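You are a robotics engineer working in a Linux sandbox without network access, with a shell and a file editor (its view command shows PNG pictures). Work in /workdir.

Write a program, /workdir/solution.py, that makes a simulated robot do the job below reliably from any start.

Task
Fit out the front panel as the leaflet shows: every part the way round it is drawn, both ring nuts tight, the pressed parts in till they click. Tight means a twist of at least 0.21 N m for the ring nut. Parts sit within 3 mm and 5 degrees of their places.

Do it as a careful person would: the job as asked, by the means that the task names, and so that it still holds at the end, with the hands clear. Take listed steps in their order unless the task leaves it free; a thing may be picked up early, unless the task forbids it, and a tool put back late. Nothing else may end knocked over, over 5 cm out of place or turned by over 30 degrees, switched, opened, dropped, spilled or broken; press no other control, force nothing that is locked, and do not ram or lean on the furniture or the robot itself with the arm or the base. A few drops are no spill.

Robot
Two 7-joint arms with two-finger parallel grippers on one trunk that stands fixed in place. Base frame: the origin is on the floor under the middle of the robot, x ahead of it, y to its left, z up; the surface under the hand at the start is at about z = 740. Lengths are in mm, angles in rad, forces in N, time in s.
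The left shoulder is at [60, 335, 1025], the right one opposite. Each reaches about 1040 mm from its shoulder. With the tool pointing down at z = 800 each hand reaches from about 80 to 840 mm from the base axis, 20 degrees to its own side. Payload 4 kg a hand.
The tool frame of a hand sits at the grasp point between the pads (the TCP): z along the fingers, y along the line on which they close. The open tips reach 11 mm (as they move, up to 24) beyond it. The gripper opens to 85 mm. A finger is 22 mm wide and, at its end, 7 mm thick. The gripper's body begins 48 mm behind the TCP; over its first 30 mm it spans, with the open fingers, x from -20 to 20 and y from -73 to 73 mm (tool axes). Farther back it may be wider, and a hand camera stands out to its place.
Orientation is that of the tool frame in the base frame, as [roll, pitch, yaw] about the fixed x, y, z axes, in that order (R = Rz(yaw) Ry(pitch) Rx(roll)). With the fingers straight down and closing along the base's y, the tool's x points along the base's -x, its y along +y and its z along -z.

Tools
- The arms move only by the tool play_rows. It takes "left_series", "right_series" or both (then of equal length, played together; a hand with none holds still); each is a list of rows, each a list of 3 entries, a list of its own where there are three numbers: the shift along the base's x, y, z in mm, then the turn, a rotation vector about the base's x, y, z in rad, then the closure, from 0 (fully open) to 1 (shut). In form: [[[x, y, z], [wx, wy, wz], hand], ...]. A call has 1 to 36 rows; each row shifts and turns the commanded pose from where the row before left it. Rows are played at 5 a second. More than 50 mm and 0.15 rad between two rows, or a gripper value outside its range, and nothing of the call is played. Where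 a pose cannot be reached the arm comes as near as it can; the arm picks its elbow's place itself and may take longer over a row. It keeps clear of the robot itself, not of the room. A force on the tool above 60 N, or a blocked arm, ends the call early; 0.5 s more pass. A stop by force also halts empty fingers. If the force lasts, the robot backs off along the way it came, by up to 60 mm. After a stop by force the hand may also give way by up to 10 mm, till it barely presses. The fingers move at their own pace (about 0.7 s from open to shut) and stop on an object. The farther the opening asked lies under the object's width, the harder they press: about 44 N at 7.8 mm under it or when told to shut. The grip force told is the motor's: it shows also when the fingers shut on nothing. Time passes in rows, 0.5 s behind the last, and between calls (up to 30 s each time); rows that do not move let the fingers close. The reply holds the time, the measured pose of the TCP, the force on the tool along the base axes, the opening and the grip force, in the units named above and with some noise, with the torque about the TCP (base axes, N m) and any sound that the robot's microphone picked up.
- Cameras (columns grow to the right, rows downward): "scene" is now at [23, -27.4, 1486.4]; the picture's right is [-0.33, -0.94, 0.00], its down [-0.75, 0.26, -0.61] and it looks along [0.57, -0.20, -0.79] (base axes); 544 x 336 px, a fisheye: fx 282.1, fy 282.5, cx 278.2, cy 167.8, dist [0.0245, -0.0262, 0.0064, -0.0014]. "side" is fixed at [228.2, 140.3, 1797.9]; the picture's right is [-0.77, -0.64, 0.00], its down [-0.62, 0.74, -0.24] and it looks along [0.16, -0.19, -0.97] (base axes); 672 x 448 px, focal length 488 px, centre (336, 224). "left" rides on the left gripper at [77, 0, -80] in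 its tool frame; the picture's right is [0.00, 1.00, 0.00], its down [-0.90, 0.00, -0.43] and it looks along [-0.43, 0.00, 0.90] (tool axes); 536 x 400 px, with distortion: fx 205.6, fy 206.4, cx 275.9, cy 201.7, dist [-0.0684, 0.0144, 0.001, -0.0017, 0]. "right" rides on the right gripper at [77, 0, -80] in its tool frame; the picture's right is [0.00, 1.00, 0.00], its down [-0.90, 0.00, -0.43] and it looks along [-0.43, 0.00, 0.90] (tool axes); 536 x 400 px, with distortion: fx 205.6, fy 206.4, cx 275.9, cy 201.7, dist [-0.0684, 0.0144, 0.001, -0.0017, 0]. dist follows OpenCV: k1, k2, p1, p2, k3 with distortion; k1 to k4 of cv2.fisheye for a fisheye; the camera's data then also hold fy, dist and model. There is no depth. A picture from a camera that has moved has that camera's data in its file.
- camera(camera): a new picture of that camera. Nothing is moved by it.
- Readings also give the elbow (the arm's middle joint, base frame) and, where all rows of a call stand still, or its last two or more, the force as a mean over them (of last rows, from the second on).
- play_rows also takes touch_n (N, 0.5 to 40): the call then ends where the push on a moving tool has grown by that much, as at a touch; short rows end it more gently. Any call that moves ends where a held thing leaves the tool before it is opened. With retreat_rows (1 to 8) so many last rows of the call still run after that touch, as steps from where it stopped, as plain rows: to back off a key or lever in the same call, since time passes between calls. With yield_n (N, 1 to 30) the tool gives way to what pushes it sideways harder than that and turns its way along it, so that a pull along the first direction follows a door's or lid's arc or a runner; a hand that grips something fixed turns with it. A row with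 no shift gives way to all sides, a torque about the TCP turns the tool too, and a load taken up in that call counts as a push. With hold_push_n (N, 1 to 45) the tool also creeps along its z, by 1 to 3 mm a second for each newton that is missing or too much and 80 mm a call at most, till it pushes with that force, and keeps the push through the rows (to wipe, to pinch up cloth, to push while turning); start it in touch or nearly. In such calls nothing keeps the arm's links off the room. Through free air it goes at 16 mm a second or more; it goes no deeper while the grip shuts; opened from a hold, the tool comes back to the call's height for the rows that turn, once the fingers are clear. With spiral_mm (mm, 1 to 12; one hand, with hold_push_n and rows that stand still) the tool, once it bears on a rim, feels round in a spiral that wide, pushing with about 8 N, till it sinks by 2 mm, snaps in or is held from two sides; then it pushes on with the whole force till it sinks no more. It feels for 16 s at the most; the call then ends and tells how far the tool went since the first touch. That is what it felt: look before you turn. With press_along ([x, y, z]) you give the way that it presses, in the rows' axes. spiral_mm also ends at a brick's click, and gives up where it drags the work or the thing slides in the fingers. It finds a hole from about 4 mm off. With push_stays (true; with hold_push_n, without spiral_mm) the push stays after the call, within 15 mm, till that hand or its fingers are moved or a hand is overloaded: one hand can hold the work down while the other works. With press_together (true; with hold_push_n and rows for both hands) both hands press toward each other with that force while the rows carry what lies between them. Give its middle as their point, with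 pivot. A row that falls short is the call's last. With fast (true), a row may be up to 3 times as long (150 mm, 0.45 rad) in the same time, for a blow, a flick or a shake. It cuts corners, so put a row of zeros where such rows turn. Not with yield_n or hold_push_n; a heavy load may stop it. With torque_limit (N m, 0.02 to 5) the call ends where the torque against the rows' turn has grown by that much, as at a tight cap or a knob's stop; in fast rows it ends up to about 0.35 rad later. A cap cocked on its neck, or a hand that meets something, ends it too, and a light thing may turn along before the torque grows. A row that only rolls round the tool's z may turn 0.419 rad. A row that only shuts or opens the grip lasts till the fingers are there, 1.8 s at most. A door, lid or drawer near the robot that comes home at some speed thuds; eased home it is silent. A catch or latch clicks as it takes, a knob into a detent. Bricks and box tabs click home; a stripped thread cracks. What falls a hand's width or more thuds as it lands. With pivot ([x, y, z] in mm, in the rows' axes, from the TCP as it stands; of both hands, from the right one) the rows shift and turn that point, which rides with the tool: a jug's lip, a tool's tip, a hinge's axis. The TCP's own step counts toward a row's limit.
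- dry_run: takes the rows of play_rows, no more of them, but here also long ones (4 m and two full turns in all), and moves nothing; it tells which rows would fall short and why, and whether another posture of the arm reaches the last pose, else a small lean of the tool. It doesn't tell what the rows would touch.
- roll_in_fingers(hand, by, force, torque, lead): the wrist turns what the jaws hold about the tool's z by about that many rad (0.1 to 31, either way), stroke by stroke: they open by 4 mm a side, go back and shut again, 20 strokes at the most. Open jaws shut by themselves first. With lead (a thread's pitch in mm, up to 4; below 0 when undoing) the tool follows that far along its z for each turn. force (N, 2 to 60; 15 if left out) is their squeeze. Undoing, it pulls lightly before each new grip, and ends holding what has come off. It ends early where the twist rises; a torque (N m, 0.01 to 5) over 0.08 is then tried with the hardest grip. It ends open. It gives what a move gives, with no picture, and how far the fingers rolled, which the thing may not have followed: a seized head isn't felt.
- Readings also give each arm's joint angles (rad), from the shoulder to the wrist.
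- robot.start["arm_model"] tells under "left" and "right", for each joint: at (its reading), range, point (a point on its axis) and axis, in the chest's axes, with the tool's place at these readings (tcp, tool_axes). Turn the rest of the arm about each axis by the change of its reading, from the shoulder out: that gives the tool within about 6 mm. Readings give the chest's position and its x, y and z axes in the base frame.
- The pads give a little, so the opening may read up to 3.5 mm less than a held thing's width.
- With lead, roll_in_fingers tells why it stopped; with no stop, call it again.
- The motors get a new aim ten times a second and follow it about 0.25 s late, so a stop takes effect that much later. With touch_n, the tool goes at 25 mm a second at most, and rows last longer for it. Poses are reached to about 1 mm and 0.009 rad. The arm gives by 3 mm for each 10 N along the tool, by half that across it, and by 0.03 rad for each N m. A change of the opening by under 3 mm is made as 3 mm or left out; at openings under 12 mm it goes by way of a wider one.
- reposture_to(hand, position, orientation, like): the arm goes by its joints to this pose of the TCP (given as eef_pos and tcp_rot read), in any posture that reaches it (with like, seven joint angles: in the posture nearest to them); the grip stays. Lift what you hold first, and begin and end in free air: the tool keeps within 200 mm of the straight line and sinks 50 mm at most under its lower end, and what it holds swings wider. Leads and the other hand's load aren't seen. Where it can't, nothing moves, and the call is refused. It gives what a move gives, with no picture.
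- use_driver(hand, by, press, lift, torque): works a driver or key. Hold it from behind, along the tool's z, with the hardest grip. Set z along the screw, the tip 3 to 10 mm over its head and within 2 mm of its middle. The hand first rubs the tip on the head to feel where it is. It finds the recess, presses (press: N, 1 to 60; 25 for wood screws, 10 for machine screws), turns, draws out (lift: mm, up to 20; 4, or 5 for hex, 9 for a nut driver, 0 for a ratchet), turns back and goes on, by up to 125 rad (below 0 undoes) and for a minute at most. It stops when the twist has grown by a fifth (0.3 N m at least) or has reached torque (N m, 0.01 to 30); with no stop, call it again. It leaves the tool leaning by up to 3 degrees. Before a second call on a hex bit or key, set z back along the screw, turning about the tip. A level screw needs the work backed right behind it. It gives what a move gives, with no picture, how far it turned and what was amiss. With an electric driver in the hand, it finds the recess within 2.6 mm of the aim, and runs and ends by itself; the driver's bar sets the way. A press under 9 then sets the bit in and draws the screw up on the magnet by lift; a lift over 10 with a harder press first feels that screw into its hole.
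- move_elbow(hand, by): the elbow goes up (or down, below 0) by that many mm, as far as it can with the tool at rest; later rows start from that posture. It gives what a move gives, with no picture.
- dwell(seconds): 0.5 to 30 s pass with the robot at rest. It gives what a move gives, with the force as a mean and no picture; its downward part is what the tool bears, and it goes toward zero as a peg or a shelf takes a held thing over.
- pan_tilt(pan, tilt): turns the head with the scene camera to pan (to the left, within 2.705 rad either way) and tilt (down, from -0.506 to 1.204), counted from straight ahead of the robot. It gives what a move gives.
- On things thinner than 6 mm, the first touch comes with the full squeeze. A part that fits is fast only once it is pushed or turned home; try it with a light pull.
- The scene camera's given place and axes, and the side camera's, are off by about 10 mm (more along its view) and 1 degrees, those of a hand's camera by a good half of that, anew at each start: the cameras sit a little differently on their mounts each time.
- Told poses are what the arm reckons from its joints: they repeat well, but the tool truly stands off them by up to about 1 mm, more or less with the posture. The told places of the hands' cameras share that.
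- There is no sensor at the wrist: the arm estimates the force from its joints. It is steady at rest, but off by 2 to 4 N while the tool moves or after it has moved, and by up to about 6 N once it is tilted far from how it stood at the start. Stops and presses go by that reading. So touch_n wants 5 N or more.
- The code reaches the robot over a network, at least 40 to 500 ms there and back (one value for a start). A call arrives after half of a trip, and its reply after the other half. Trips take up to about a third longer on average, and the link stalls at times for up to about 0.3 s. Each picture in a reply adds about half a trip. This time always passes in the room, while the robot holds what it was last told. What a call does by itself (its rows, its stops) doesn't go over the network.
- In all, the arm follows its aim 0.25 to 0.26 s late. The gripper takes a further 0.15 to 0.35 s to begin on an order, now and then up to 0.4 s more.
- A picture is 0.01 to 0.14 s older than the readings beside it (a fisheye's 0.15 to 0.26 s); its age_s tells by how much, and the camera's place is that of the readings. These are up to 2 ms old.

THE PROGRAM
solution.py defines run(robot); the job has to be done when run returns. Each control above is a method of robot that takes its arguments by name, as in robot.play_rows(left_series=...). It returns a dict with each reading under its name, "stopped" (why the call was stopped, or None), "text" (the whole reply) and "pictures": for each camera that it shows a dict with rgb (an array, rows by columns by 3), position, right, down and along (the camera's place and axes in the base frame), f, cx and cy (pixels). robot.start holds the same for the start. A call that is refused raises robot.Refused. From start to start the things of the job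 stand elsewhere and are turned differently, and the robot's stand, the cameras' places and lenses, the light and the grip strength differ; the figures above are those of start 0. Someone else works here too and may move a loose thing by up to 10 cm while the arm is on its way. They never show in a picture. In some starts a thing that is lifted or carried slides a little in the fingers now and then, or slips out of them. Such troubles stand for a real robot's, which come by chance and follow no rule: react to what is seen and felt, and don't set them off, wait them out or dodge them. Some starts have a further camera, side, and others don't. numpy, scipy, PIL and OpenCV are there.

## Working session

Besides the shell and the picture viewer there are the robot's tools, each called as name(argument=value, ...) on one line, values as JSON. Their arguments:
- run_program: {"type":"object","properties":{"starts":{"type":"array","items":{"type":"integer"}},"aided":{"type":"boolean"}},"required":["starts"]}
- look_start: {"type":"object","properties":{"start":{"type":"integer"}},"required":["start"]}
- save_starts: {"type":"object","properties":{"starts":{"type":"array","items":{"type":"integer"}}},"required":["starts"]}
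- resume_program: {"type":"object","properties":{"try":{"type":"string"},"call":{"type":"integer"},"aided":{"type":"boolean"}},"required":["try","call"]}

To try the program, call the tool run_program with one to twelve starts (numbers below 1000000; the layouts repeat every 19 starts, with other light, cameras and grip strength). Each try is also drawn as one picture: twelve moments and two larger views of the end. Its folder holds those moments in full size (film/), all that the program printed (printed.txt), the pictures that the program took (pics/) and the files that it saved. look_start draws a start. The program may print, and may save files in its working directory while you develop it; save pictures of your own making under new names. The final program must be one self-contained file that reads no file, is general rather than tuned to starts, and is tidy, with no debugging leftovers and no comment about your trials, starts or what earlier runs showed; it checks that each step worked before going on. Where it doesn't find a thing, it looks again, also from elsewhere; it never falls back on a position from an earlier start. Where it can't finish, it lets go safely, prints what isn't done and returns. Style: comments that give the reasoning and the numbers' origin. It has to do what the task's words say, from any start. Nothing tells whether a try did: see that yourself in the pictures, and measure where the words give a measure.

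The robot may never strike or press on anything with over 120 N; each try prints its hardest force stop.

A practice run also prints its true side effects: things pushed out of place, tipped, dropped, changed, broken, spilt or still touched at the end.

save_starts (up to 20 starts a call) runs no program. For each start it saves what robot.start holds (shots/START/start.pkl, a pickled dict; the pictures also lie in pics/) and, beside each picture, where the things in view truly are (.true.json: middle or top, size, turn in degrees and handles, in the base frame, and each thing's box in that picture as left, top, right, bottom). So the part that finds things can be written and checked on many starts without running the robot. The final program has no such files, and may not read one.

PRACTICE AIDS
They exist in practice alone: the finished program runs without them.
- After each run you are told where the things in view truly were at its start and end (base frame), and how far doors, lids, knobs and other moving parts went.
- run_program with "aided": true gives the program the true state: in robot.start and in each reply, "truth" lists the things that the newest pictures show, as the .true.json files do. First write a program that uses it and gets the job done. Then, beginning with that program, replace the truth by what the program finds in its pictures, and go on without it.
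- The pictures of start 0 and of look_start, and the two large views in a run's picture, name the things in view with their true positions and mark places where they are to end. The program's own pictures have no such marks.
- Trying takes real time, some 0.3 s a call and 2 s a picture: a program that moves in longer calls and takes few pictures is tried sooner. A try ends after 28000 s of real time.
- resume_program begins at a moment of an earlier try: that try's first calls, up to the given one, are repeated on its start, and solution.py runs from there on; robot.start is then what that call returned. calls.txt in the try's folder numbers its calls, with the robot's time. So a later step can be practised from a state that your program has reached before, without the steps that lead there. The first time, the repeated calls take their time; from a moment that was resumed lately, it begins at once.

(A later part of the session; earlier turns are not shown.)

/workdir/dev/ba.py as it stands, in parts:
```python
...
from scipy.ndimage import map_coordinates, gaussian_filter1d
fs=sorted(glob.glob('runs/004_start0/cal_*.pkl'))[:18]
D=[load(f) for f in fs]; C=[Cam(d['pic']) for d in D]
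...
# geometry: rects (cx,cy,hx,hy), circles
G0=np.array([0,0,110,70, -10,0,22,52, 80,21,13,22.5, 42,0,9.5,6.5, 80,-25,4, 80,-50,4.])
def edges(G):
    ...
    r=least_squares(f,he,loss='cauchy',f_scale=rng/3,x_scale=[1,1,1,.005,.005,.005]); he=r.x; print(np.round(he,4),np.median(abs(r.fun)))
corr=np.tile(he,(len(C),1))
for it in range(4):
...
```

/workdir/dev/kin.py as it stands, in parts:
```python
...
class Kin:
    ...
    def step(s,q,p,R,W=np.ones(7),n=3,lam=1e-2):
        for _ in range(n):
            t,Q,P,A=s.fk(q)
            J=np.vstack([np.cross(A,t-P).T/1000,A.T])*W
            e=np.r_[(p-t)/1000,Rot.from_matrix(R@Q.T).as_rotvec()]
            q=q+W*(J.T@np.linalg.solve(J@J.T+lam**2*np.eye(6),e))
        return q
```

View /workdir/v/a.png

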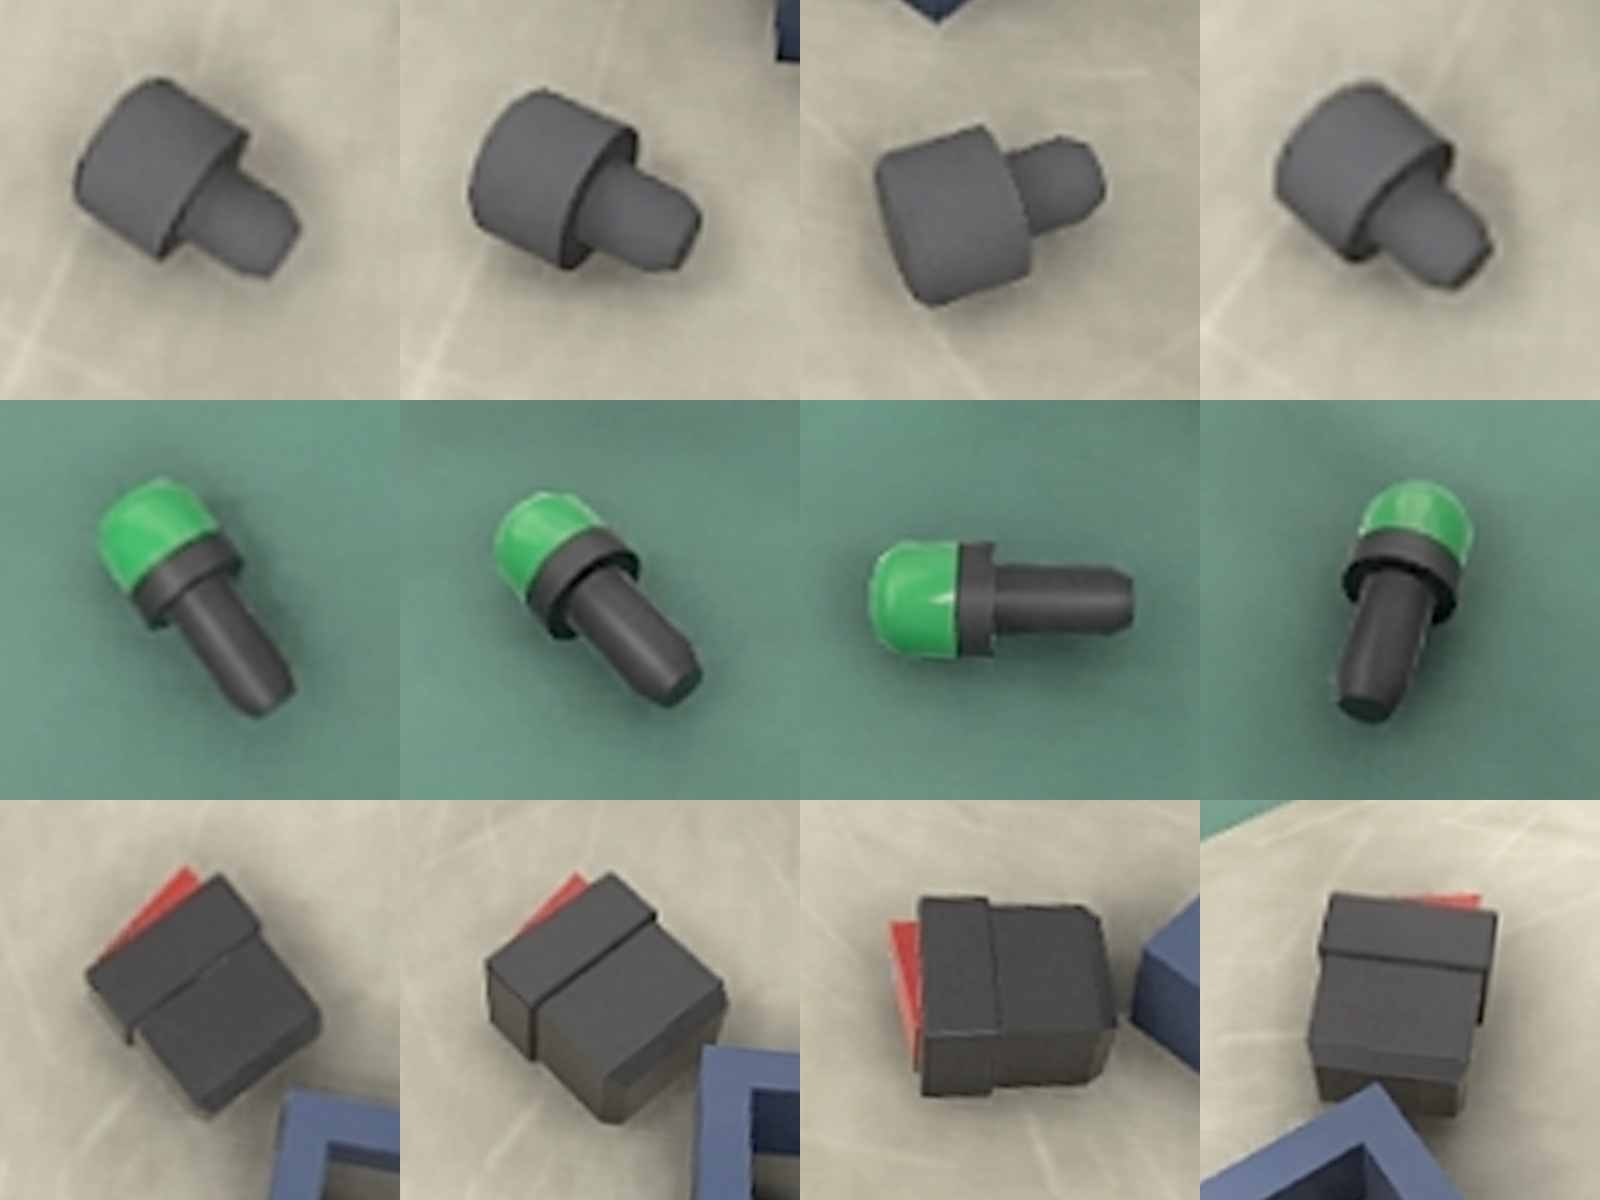

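View /workdir/v/b.png

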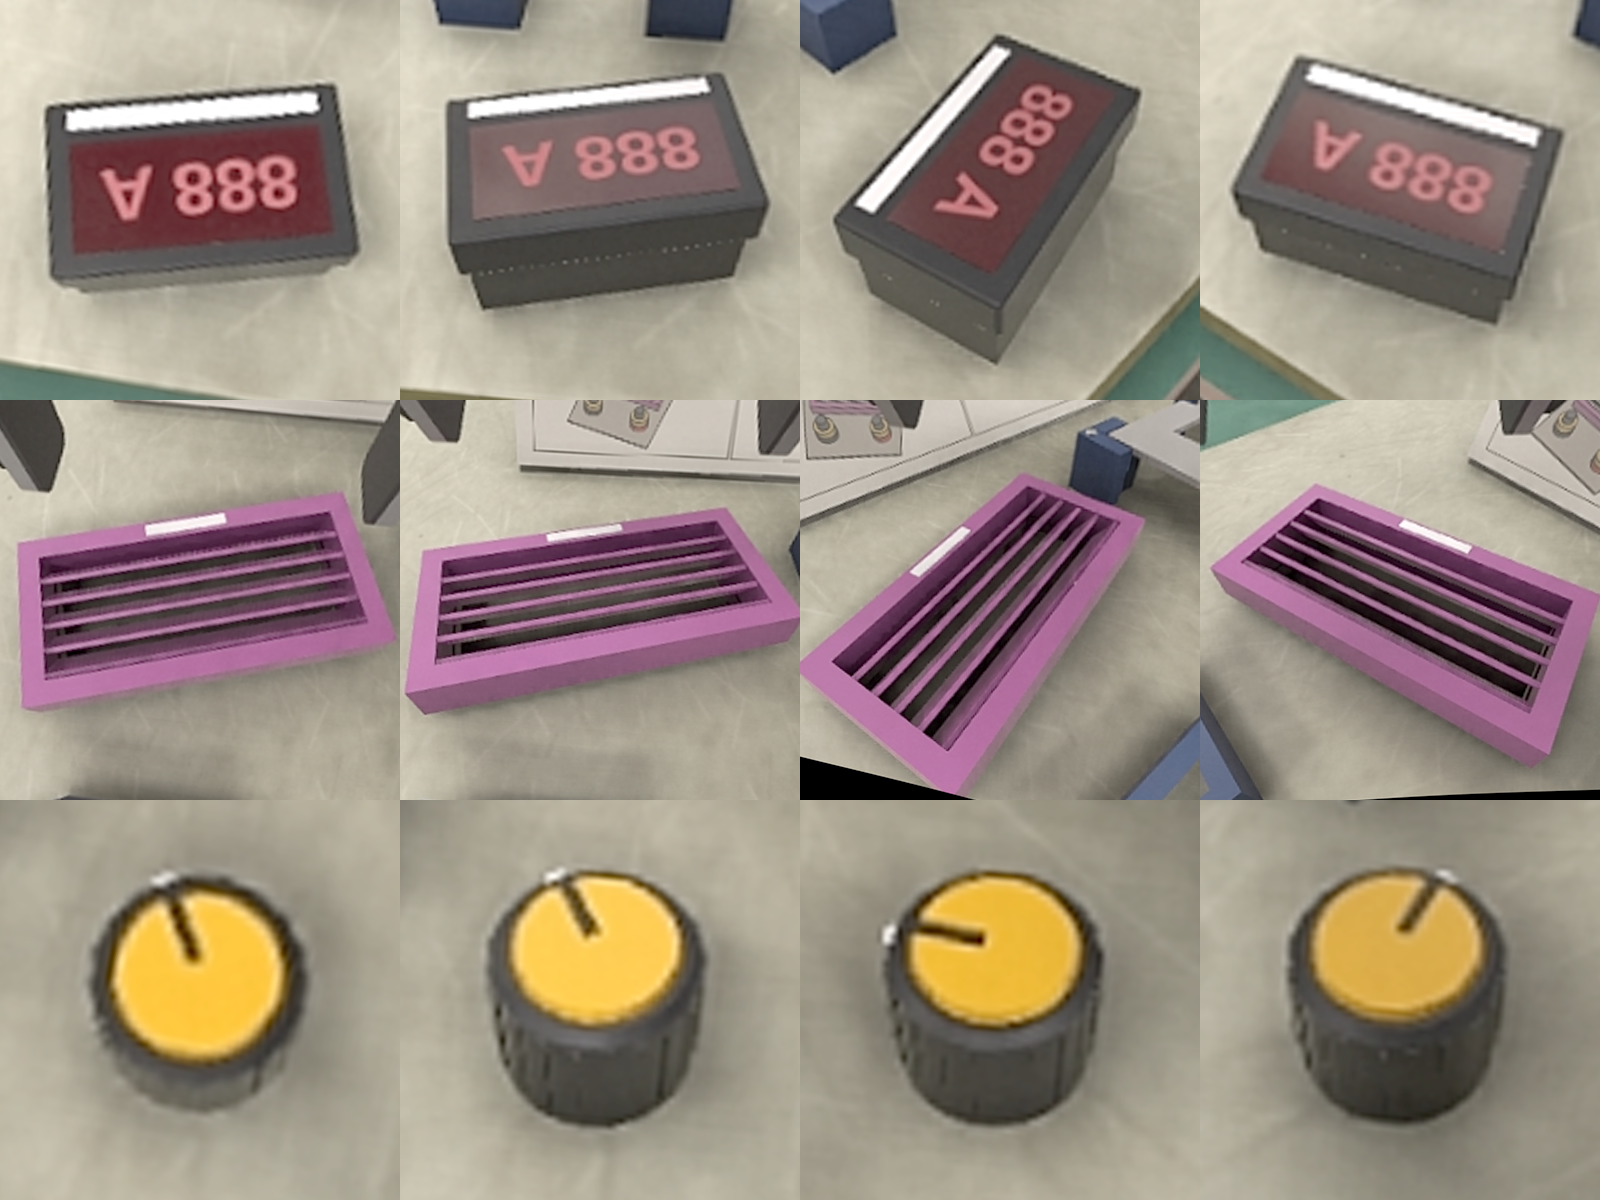

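View /workdir/v/c.png

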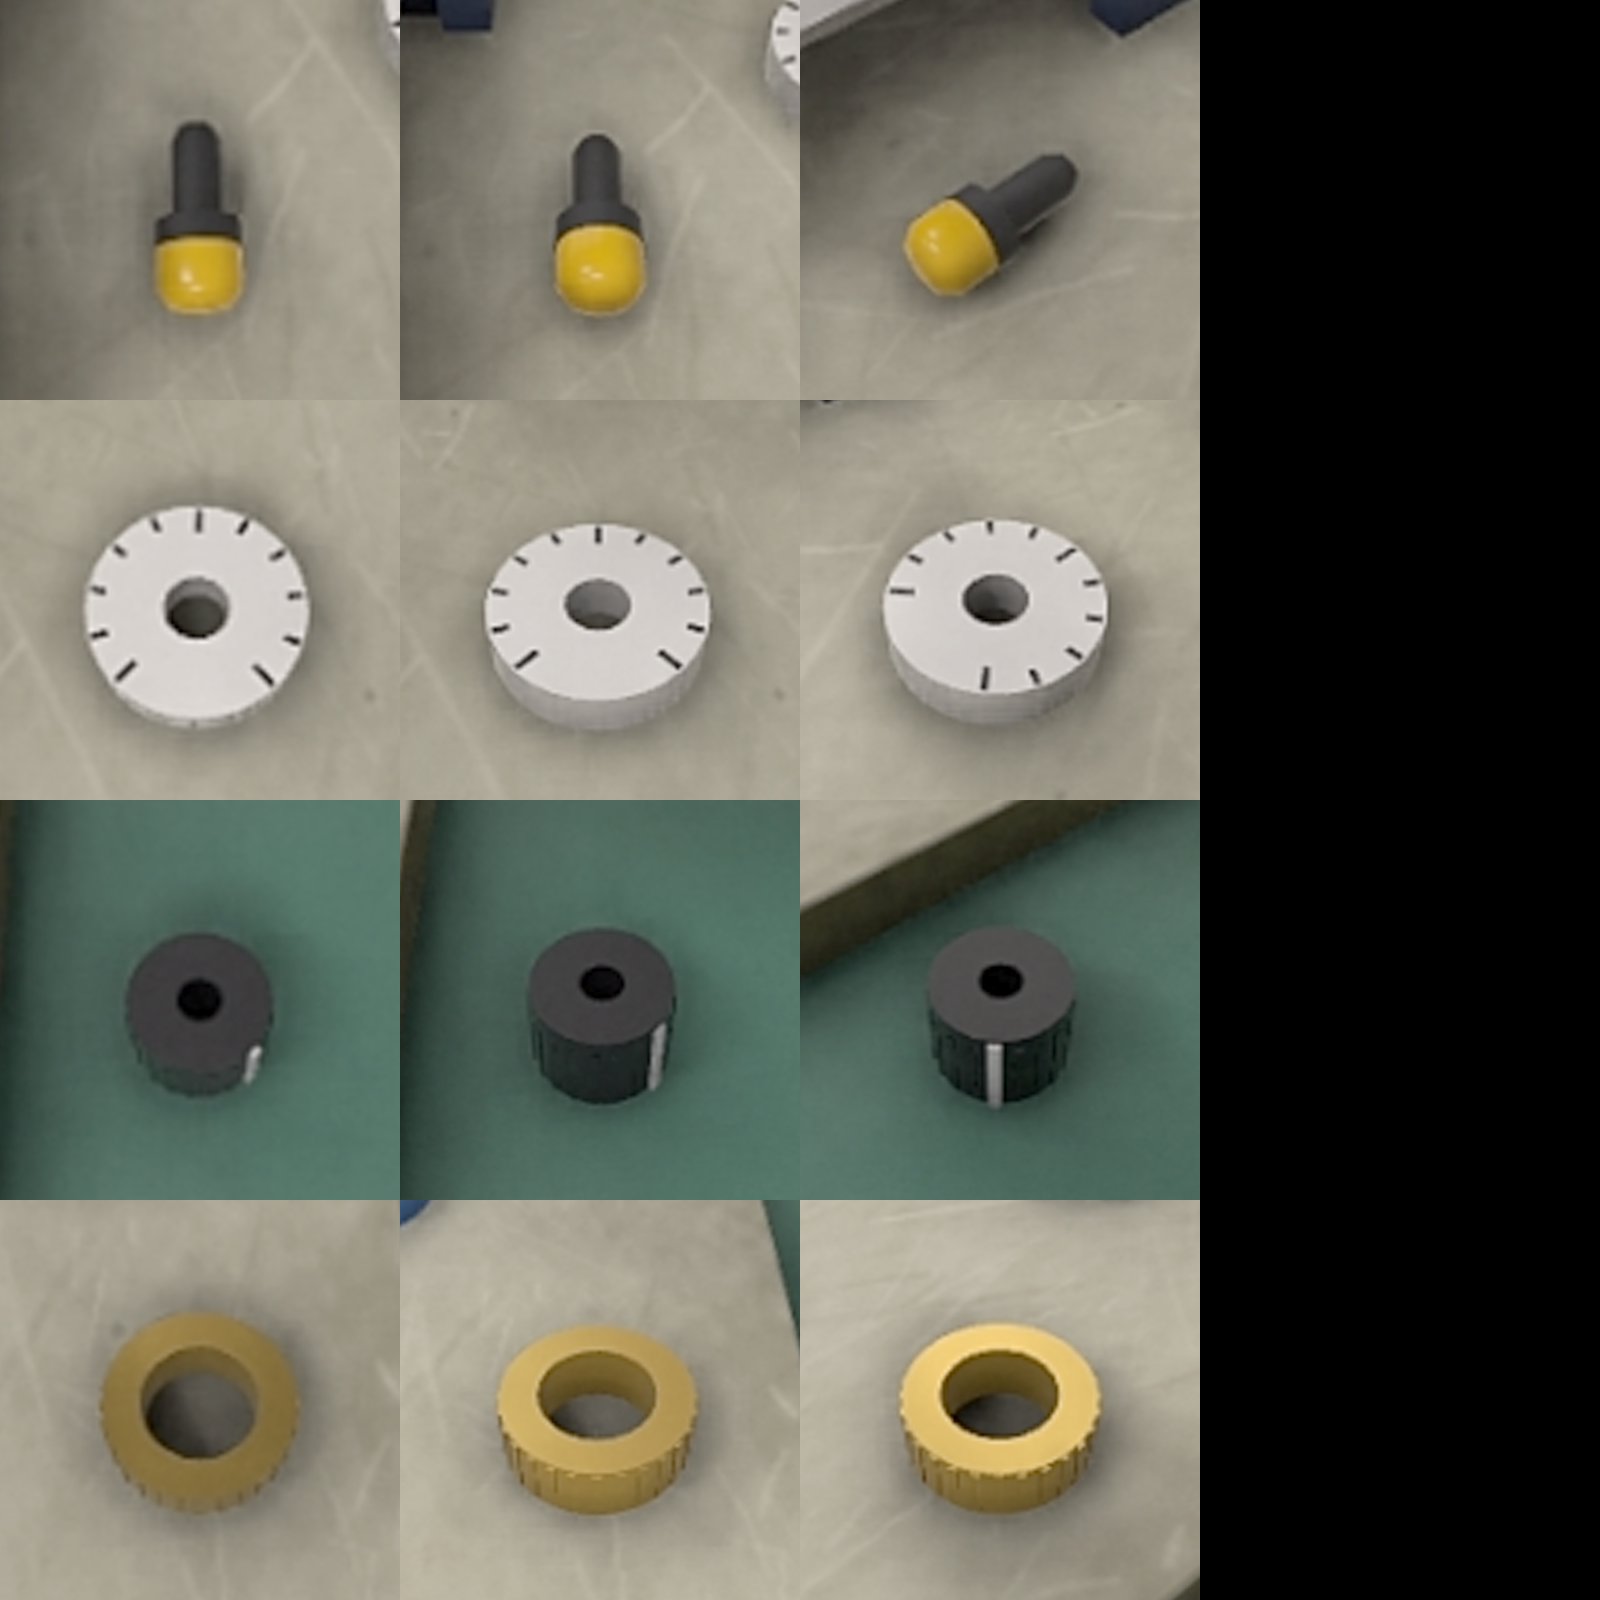

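```bash
mkdir -p /workdir/src; cd /workdir; cat > src/a_geometry.py <<'E'
import itertools

import cv2
import numpy as np
from scipy.ndimage import gaussian_filter1d, map_coordinates
from scipy.optimize import least_squares
from scipy.spatial.transform import Rotation

# --------------------------------------------------------------------------
# Frames. Poses are 4 x 4 matrices in mm. Planning is done in the bench frame:
# origin on the board under the plate's middle, x toward the leaflet, z up.
# --------------------------------------------------------------------------
X, Y, Z = np.eye(3)
DEG = np.pi / 180


def turn(vector):
    return cv2.Rodrigues(np.array(vector, float))[0]


def turn_of(matrix):
    return Rotation.from_matrix(matrix[:3, :3]).as_rotvec()


def pose(place=(0, 0, 0), axes=np.eye(3)):
    result = np.eye(4)
    result[:3, :3], result[:3, 3] = axes, place
    return result


def spun(vector):
    return pose(axes=turn(vector))


def inverse(frame):
    return pose(-frame[:3, 3] @ frame[:3, :3], frame[:3, :3].T)


def apply(frame, points):
    return np.asarray(points, float) @ frame[:3, :3].T + frame[:3, 3]


def nudged(frame, step, about):
    """The frame shifted by step[:3] and turned by step[3:] about a point."""
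    return pose(about + step[:3]) @ spun(step[3:]) @ pose(-about) @ frame


def raised(frame, height):
    return pose(Z * height) @ frame


def length(vector):
    return float(np.linalg.norm(vector))


def unit(vector):
    return vector / np.linalg.norm(vector, axis=-1, keepdims=True)


def angle_between(a, b):
    return float(np.arccos(np.clip(unit(a) @ unit(b), -1, 1)))


def wrapped(angle):
    return (angle + np.pi) % (2 * np.pi) - np.pi


def heading(vector):
    return float(np.arctan2(vector[1], vector[0]))


def corners(low, high):
    return np.array(list(itertools.product(*zip(low, high))), float)


def blurred(image, sigma):
    return cv2.GaussianBlur(image, (0, 0), sigma, borderType=cv2.BORDER_REPLICATE)
E
cat > src/b_shapes.py <<'E'


# --------------------------------------------------------------------------
# Shapes, drawn by casting rays. A part is found by making its drawing agree
# with the camera's picture, which works alike for every way it may lie.
# --------------------------------------------------------------------------
# RGB of upward faces in hand-camera pictures, scaled to a board of this colour.
COLOURS = dict(
    unknown=(110, 110, 110), board=(170, 163, 140), table=(62, 108, 88),
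    plate=(180, 175, 170), jig=(62, 78, 120), steel=(150, 148, 148),
    hole=(25, 24, 22), black=(42, 41, 41), grey=(62, 62, 66), white=(225, 222, 218),
    red=(190, 45, 38), blue=(50, 105, 195), brass=(170, 135, 55),
    green=(50, 175, 75), yellow=(215, 165, 20), orange=(240, 170, 35),
    magenta=(165, 75, 145), display=(100, 35, 38), slats=(85, 35, 72))
PAINT = {name: index for index, name in enumerate(COLOURS)}
PALETTE = np.array(list(COLOURS.values()), np.float32)
FAR = 1e6


class Block:
    """A box, turned by `turned` about its middle, with a chamfered foot."""

    def __init__(self, paint, low, high, turned=(0, 0, 0), chamfer=None):
        low, high = np.minimum(low, high), np.maximum(low, high)
        half = (high - low) / 2
        normals, offsets = [*np.eye(3), *-np.eye(3)], [*half, *half]
        points = corners(-half, half)
        if chamfer:
            inward, upward = chamfer
            for side in (X, -X, Y, -Y):
                normals.append(unit(side * upward - Z * inward))
                offsets.append(normals[-1] @ (side * (half - inward) - Z * half))
            points = np.vstack([corners(-half + Z * upward, half),
                                corners(-half + (X + Y) * inward, half - (X + Y) * inward)])
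        frame = pose((low + high) / 2, turn(turned))
        self.paint = PAINT[paint]
        self.normals = np.array(normals) @ frame[:3, :3].T
        self.offsets = offsets + self.normals @ frame[:3, 3]
        self.points = apply(frame, points)

    def holds(self, points):
        return (self.normals @ points.T <= self.offsets[:, None]).all(0)

    def cast(self, eye, rays):
        """Per ray: the distance to the surface, its normal there and its paint."""
        slope = self.normals.astype(np.float32) @ rays.T + np.float32(1e-9)
        reach = (self.offsets - self.normals @ eye).astype(np.float32)[:, None] / slope
        entries = np.where(slope < 0, reach, 0)
        depth = entries.max(0)
        hit = np.flatnonzero((depth > 0) & (depth < np.where(slope > 0, reach, FAR).min(0)))
        return hit, depth[hit], self.normals[entries[:, hit].argmax(0)], self.paint


class Lathe:
    """A body of revolution. Its profile of (radius, z) runs outward along the
    bottom and then up; a name among the points sets the paint from there on."""

    def __init__(self, *profile):
        self.segments, last = [], None
        for entry in profile:
            if isinstance(entry, str):
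                paint = PAINT[entry]
                continue
            if last is not None:
                self.segments.append((*last, *entry, paint))
            last = entry
        self.table = np.array(self.segments, float)
        around = np.arange(24) * 15 * DEG
        self.points = np.array([(r * np.cos(a), r * np.sin(a), z)
                                for r, z in self.table[:, 2:4] for a in around])

    def cast(self, eye, rays):
        ex, ey, ez = map(float, eye)
        dx, dy, dz = np.ascontiguousarray(rays.T)
        a, b, c = dx * dx + dy * dy, ex * dx + ey * dy, ex * ex + ey * ey
        depth, which = np.full(len(rays), FAR, np.float32), np.zeros(len(rays), int)
        with np.errstate(all="ignore"):
            for index, (r0, z0, r1, z1, _) in enumerate(self.segments):
                if z0 == z1:
                    t = (z0 - ez) / dz
                    square = (a * t + 2 * b) * t + c
                    on = (square - r0 * r0) * (square - r1 * r1) <= 0
                else:
                    k = (r1 - r0) / (z1 - z0)
                    r = r0 + k * (ez - z0)
                    qa, qb = a - k * k * dz * dz, b - k * r * dz
                    root = np.sqrt(qb * qb - qa * (c - r * r))
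                    t = (-qb - root if z1 > z0 else root - qb) / qa
                    on = abs(ez - (z0 + z1) / 2 + t * dz) <= abs(z1 - z0) / 2
                on &= (t > 0) & (t < depth)
                depth[on], which[on] = t[on], index
        hit = np.flatnonzero(depth < FAR)
        r0, z0, r1, z1, paint = self.table[which[hit]].T
        outward = unit(eye[:2] + rays[hit, :2] * depth[hit, None] + 1e-9)
        return hit, depth[hit], unit(np.c_[outward * (z1 - z0)[:, None], r0 - r1]), paint


class Shape:
    """Solids, and marks: blocks that only paint the surface lying inside them."""

    def __init__(self, *solids, marks=()):
        self.solids, self.marks = solids, marks
        self.points = np.vstack([solid.points for solid in solids])
        self.low, self.high = self.points.min(0), self.points.max(0)
        self.middle = (self.low + self.high) / 2
        self.radius = np.linalg.norm(self.points - self.middle, axis=1).max()


class Drawing:
    """What each ray meets first: its depth, its paint and how far it faces up."""

    def __init__(self, eye, rays, things=()):
        self.eye, self.size = eye, rays.shape[:-1]
        self.rays = rays.reshape(-1, 3).astype(np.float32)
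        self.depth = np.full(len(self.rays), FAR, np.float32)
        self.paint = np.zeros(len(self.rays), int)
        self.up = np.ones(len(self.rays), np.float32)
        for shape, frame in things:
            self.add(shape, frame)

    def add(self, shape, frame):
        towards = apply(frame, shape.middle) - self.eye
        near = np.arange(len(self.rays))
        if length(towards) > shape.radius:
            limit = np.sqrt(towards @ towards - shape.radius ** 2)
            near = np.flatnonzero(self.rays @ towards >= limit)
        if not len(near):
            return
        eye = apply(inverse(frame), self.eye)
        rays = self.rays[near] @ frame[:3, :3].astype(np.float32)
        depth, paint, up = self.depth[near], self.paint[near], self.up[near]
        for solid in shape.solids:
            hit, reach, normals, paints = solid.cast(eye, rays)
            first = reach < depth[hit]
            hit = hit[first]
            depth[hit], up[hit] = reach[first], np.maximum(normals[first] @ frame[2, :3], 0)
            paint[hit] = np.broadcast_to(paints, first.shape)[first]
        own = np.flatnonzero(depth < self.depth[near])
        points = eye + rays[own] * depth[own, None]
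        for mark in shape.marks:
            paint[own[mark.holds(points)]] = mark.paint
        self.depth[near], self.paint[near], self.up[near] = depth, paint, up

    def colours(self):
        # The room is lit from above: upright faces show 55 % of a top's brightness.
        return (PALETTE[self.paint] * (0.55 + 0.45 * self.up[:, None])).reshape(*self.size, 3)
E
cat > dev/models0.py <<'E'
def ring_shape(paint, ri, ro, h, marks=()):
    return Shape(Lathe(paint,(ri,0),(ro,0),(ro,h),(ri,h),(ri,0)),marks=marks)
def box(paint,hx,hy,z0,z1,at=(0,0),**k):
    return Block(paint,(at[0]-hx,at[1]-hy,z0),(at[0]+hx,at[1]+hy,z1),**k)
def walls(paint,hx,hy,wall,z0,z1):
    return [Block(paint,(s*hx,-hy-wall,z0),(s*(hx+wall),hy+wall,z1)) for s in(1,-1)]+[Block(paint,(-hx,s*hy,z0),(hx,s*(hy+wall),z1)) for s in(1,-1)]
def ticks(paint,h,w=.9,l0=3.8,l1=2.2,ro=15.6):
    out=[]
    for i in range(-5,6):
        a=i*27*DEG; l=l0 if i%5==0 else l1; c=(ro-l/2)*np.array([np.cos(a),np.sin(a)])
        out.append(box(paint,l/2,w/2,h-.1,h+.1,c,turned=Z*a))
    return out
M=dict(
 cap=(lambda r0,r1,z1,z2,r2,h:Shape(Lathe('grey',(0,0),(r0,0),(r1,z1),(r1,z2),(r2,z2),(r2,h),(0,h))),[3.2,4.6,3,10,8,21]),
 glamp=(lambda r0,r1,z1,z2,r2,z3,z4,r5,z5,r6,h,p='green':Shape(Lathe('black',(0,0),(r0,0),(r1,z1),(r1,z2),(r2,z2),(r2,z3),p,(r2,z4),(r5,z5),(r6,h),(0,h))),[2.5,3.7,2.5,15,6.5,19,24,5.6,26.6,3.5,28]),
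 switch=(lambda hx,hy,z1,bx,by,z2,c0,c1,rx,ry,rz,ra:Shape(box('black',hx,hy,0,z1,chamfer=(c0,c1)),box('black',bx,by,z1,z2),box('red',rx,ry,z2-3,rz,turned=Y*ra/10)),[9.5,6.4,15,10.5,7.5,23,1.2,2.5,8,5,25,2]),
 meter=(lambda hx,hy,z1,bx,by,h,s0,s1,sy,d0,d1,dy:Shape(box('black',hx,hy,0,z1,chamfer=(1.2,2.5)),box('black',bx,by,z1,h),marks=[Block('white',(s0,-sy,h-.1),(s1,sy,h+.1)),Block('display',(d0,-dy,h-.1),(d1,dy,h+.1))]),[13,22.5,19,14.5,24,27,-13,-10,20,-8,11,20]),
 louvre=(lambda hx,hy,wall,z1,h,t0,t1,ty:Shape(*walls('magenta',hx,hy,wall,z1,h),box('slats',23,53,0,h-3),marks=[Block('white',(t0,-ty,h-.1),(t1,ty,h+.1))]),[21,51,7,8,20,22.5,27,14]),
 knob=(lambda r,h,ro,rb,p0,p1,pw,sw,sr:Shape(Lathe('black',(rb,0),(r,0),(r,h),(ro,h),'orange',(0,h)),Lathe('hole',(0,.5),(rb,.5),(rb,0)),Block('white',(9,-sw,1),(sr,sw,h-1)),marks=[Block('black',(p0,-pw,h-.1),(p1,pw,h+.1))]),[10,17,8.2,3.1,1,8.5,.55,.8,10.5]),
 white=(lambda ri,ro,h,w,l0,l1,rt:ring_shape('white',ri,ro,h,ticks('black',h,w,l0,l1,rt)),[4.7,16,8,.9,3.8,2.2,15.6]),
 blue=(lambda ri,ro,h,w,l0,l1,rt:ring_shape('blue',ri,ro,h,ticks('black',h,w,l0,l1,rt)),[4.7,16,8,.9,3.8,2.2,15.6]),
 nut=(lambda ri,ro,h:ring_shape('brass',ri,ro,h),[8.2,14,10]),
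 black=(lambda ri,ro,h:ring_shape('black',ri,ro,h),[8.5,15,9]),
 socket=(lambda ri,ro,h,rc,zc:Shape(Lathe('brass',(0,0),(ro,0),(ro,h-zc),(rc,h),(ri,h),'hole',(ri,8),(0,8))),[4.8,8,20,7.5,1]),
 pot=(lambda r0,z0,r1,h,rc,zc:Shape(Lathe('steel',(0,0),(r0,0),(r0,z0),(r1,z0),(r1,h-zc),(rc,h),(0,h))),[4.5,7,3,20,2.5,1]),
)
E
cat > dev/t5.py <<'E'
import sys; sys.path.insert(0,'dev')
from camlib import *
from ba_lib import calibrate
E
cat > /tmp/rc.py <<'E'
import re
s=open('dev/ba.py').read()
s=s.replace("fs=sorted(glob.glob('runs/004_start0/cal_*.pkl'))[:18]","fs=sorted(glob.glob('runs/005_start0/rcal_*.pkl'))")
s=s[:s.index('corr=np.tile')]
s=s.replace("G0=np.array([0,0,110,70, -10,0,22,52, 80,21,13,22.5, 42,0,9.5,6.5, 80,-25,4, 80,-50,4.])","G0=np.array([0,0,110,70, -10,0,23.4,53.4, 80,22,13.4,22.9, 40,0,9.9,6.8, 80,-26,4.1, 80,-52,4.1])")
exec(s)
E
python /tmp/rc.py
```

```text
[-8.900e-02  7.799e-01  1.814e+00 -1.040e-02 -9.000e-04 -1.000e-04] 0.20879900715107863
[-7.5600e-02  6.9710e-01  1.9323e+00 -1.0900e-02 -1.1000e-03 -0.0000e+00] 0.19506412604616452
[-5.3200e-02  6.8640e-01  1.9478e+00 -1.0800e-02 -1.2000e-03 -1.0000e-04] 0.19382982995608583
[-3.5300e-02  6.6690e-01  1.9482e+00 -1.0800e-02 -1.3000e-03 -3.0000e-04] 0.19323531553010176
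[-3.360e-02  6.630e-01  1.938e+00 -1.080e-02 -1.300e-03 -4.000e-04] 0.19041317152349144
```

```bash
cd /workdir; python - <<'E'
import cv2,numpy as np
ims=[cv2.imread(f'shots/{s}/pics/000_left.png') for s in range(20)]
ims=[cv2.resize(i,(402,300),interpolation=cv2.INTER_AREA) for i in ims]
cv2.imwrite('v/a.png',np.vstack([np.hstack(ims[4*r:4*r+4]) for r in range(5)]))
ims=[cv2.imread(f'runs/005_start0/hand_{k}.png') for k in range(3)]
cv2.imwrite('v/b.png',cv2.resize(np.hstack(ims),None,fx=1.2,fy=1.2,interpolation=cv2.INTER_CUBIC))
ims=[cv2.imread(f'runs/004_start0/grip_{k}.png') for k in ('0','0.3','0.6','0.75','0.85','1')]
cv2.imwrite('v/c.png',np.vstack([np.hstack(ims[:3]),np.hstack(ims[3:])]))
print('ok')
E
```

```text
ok
```

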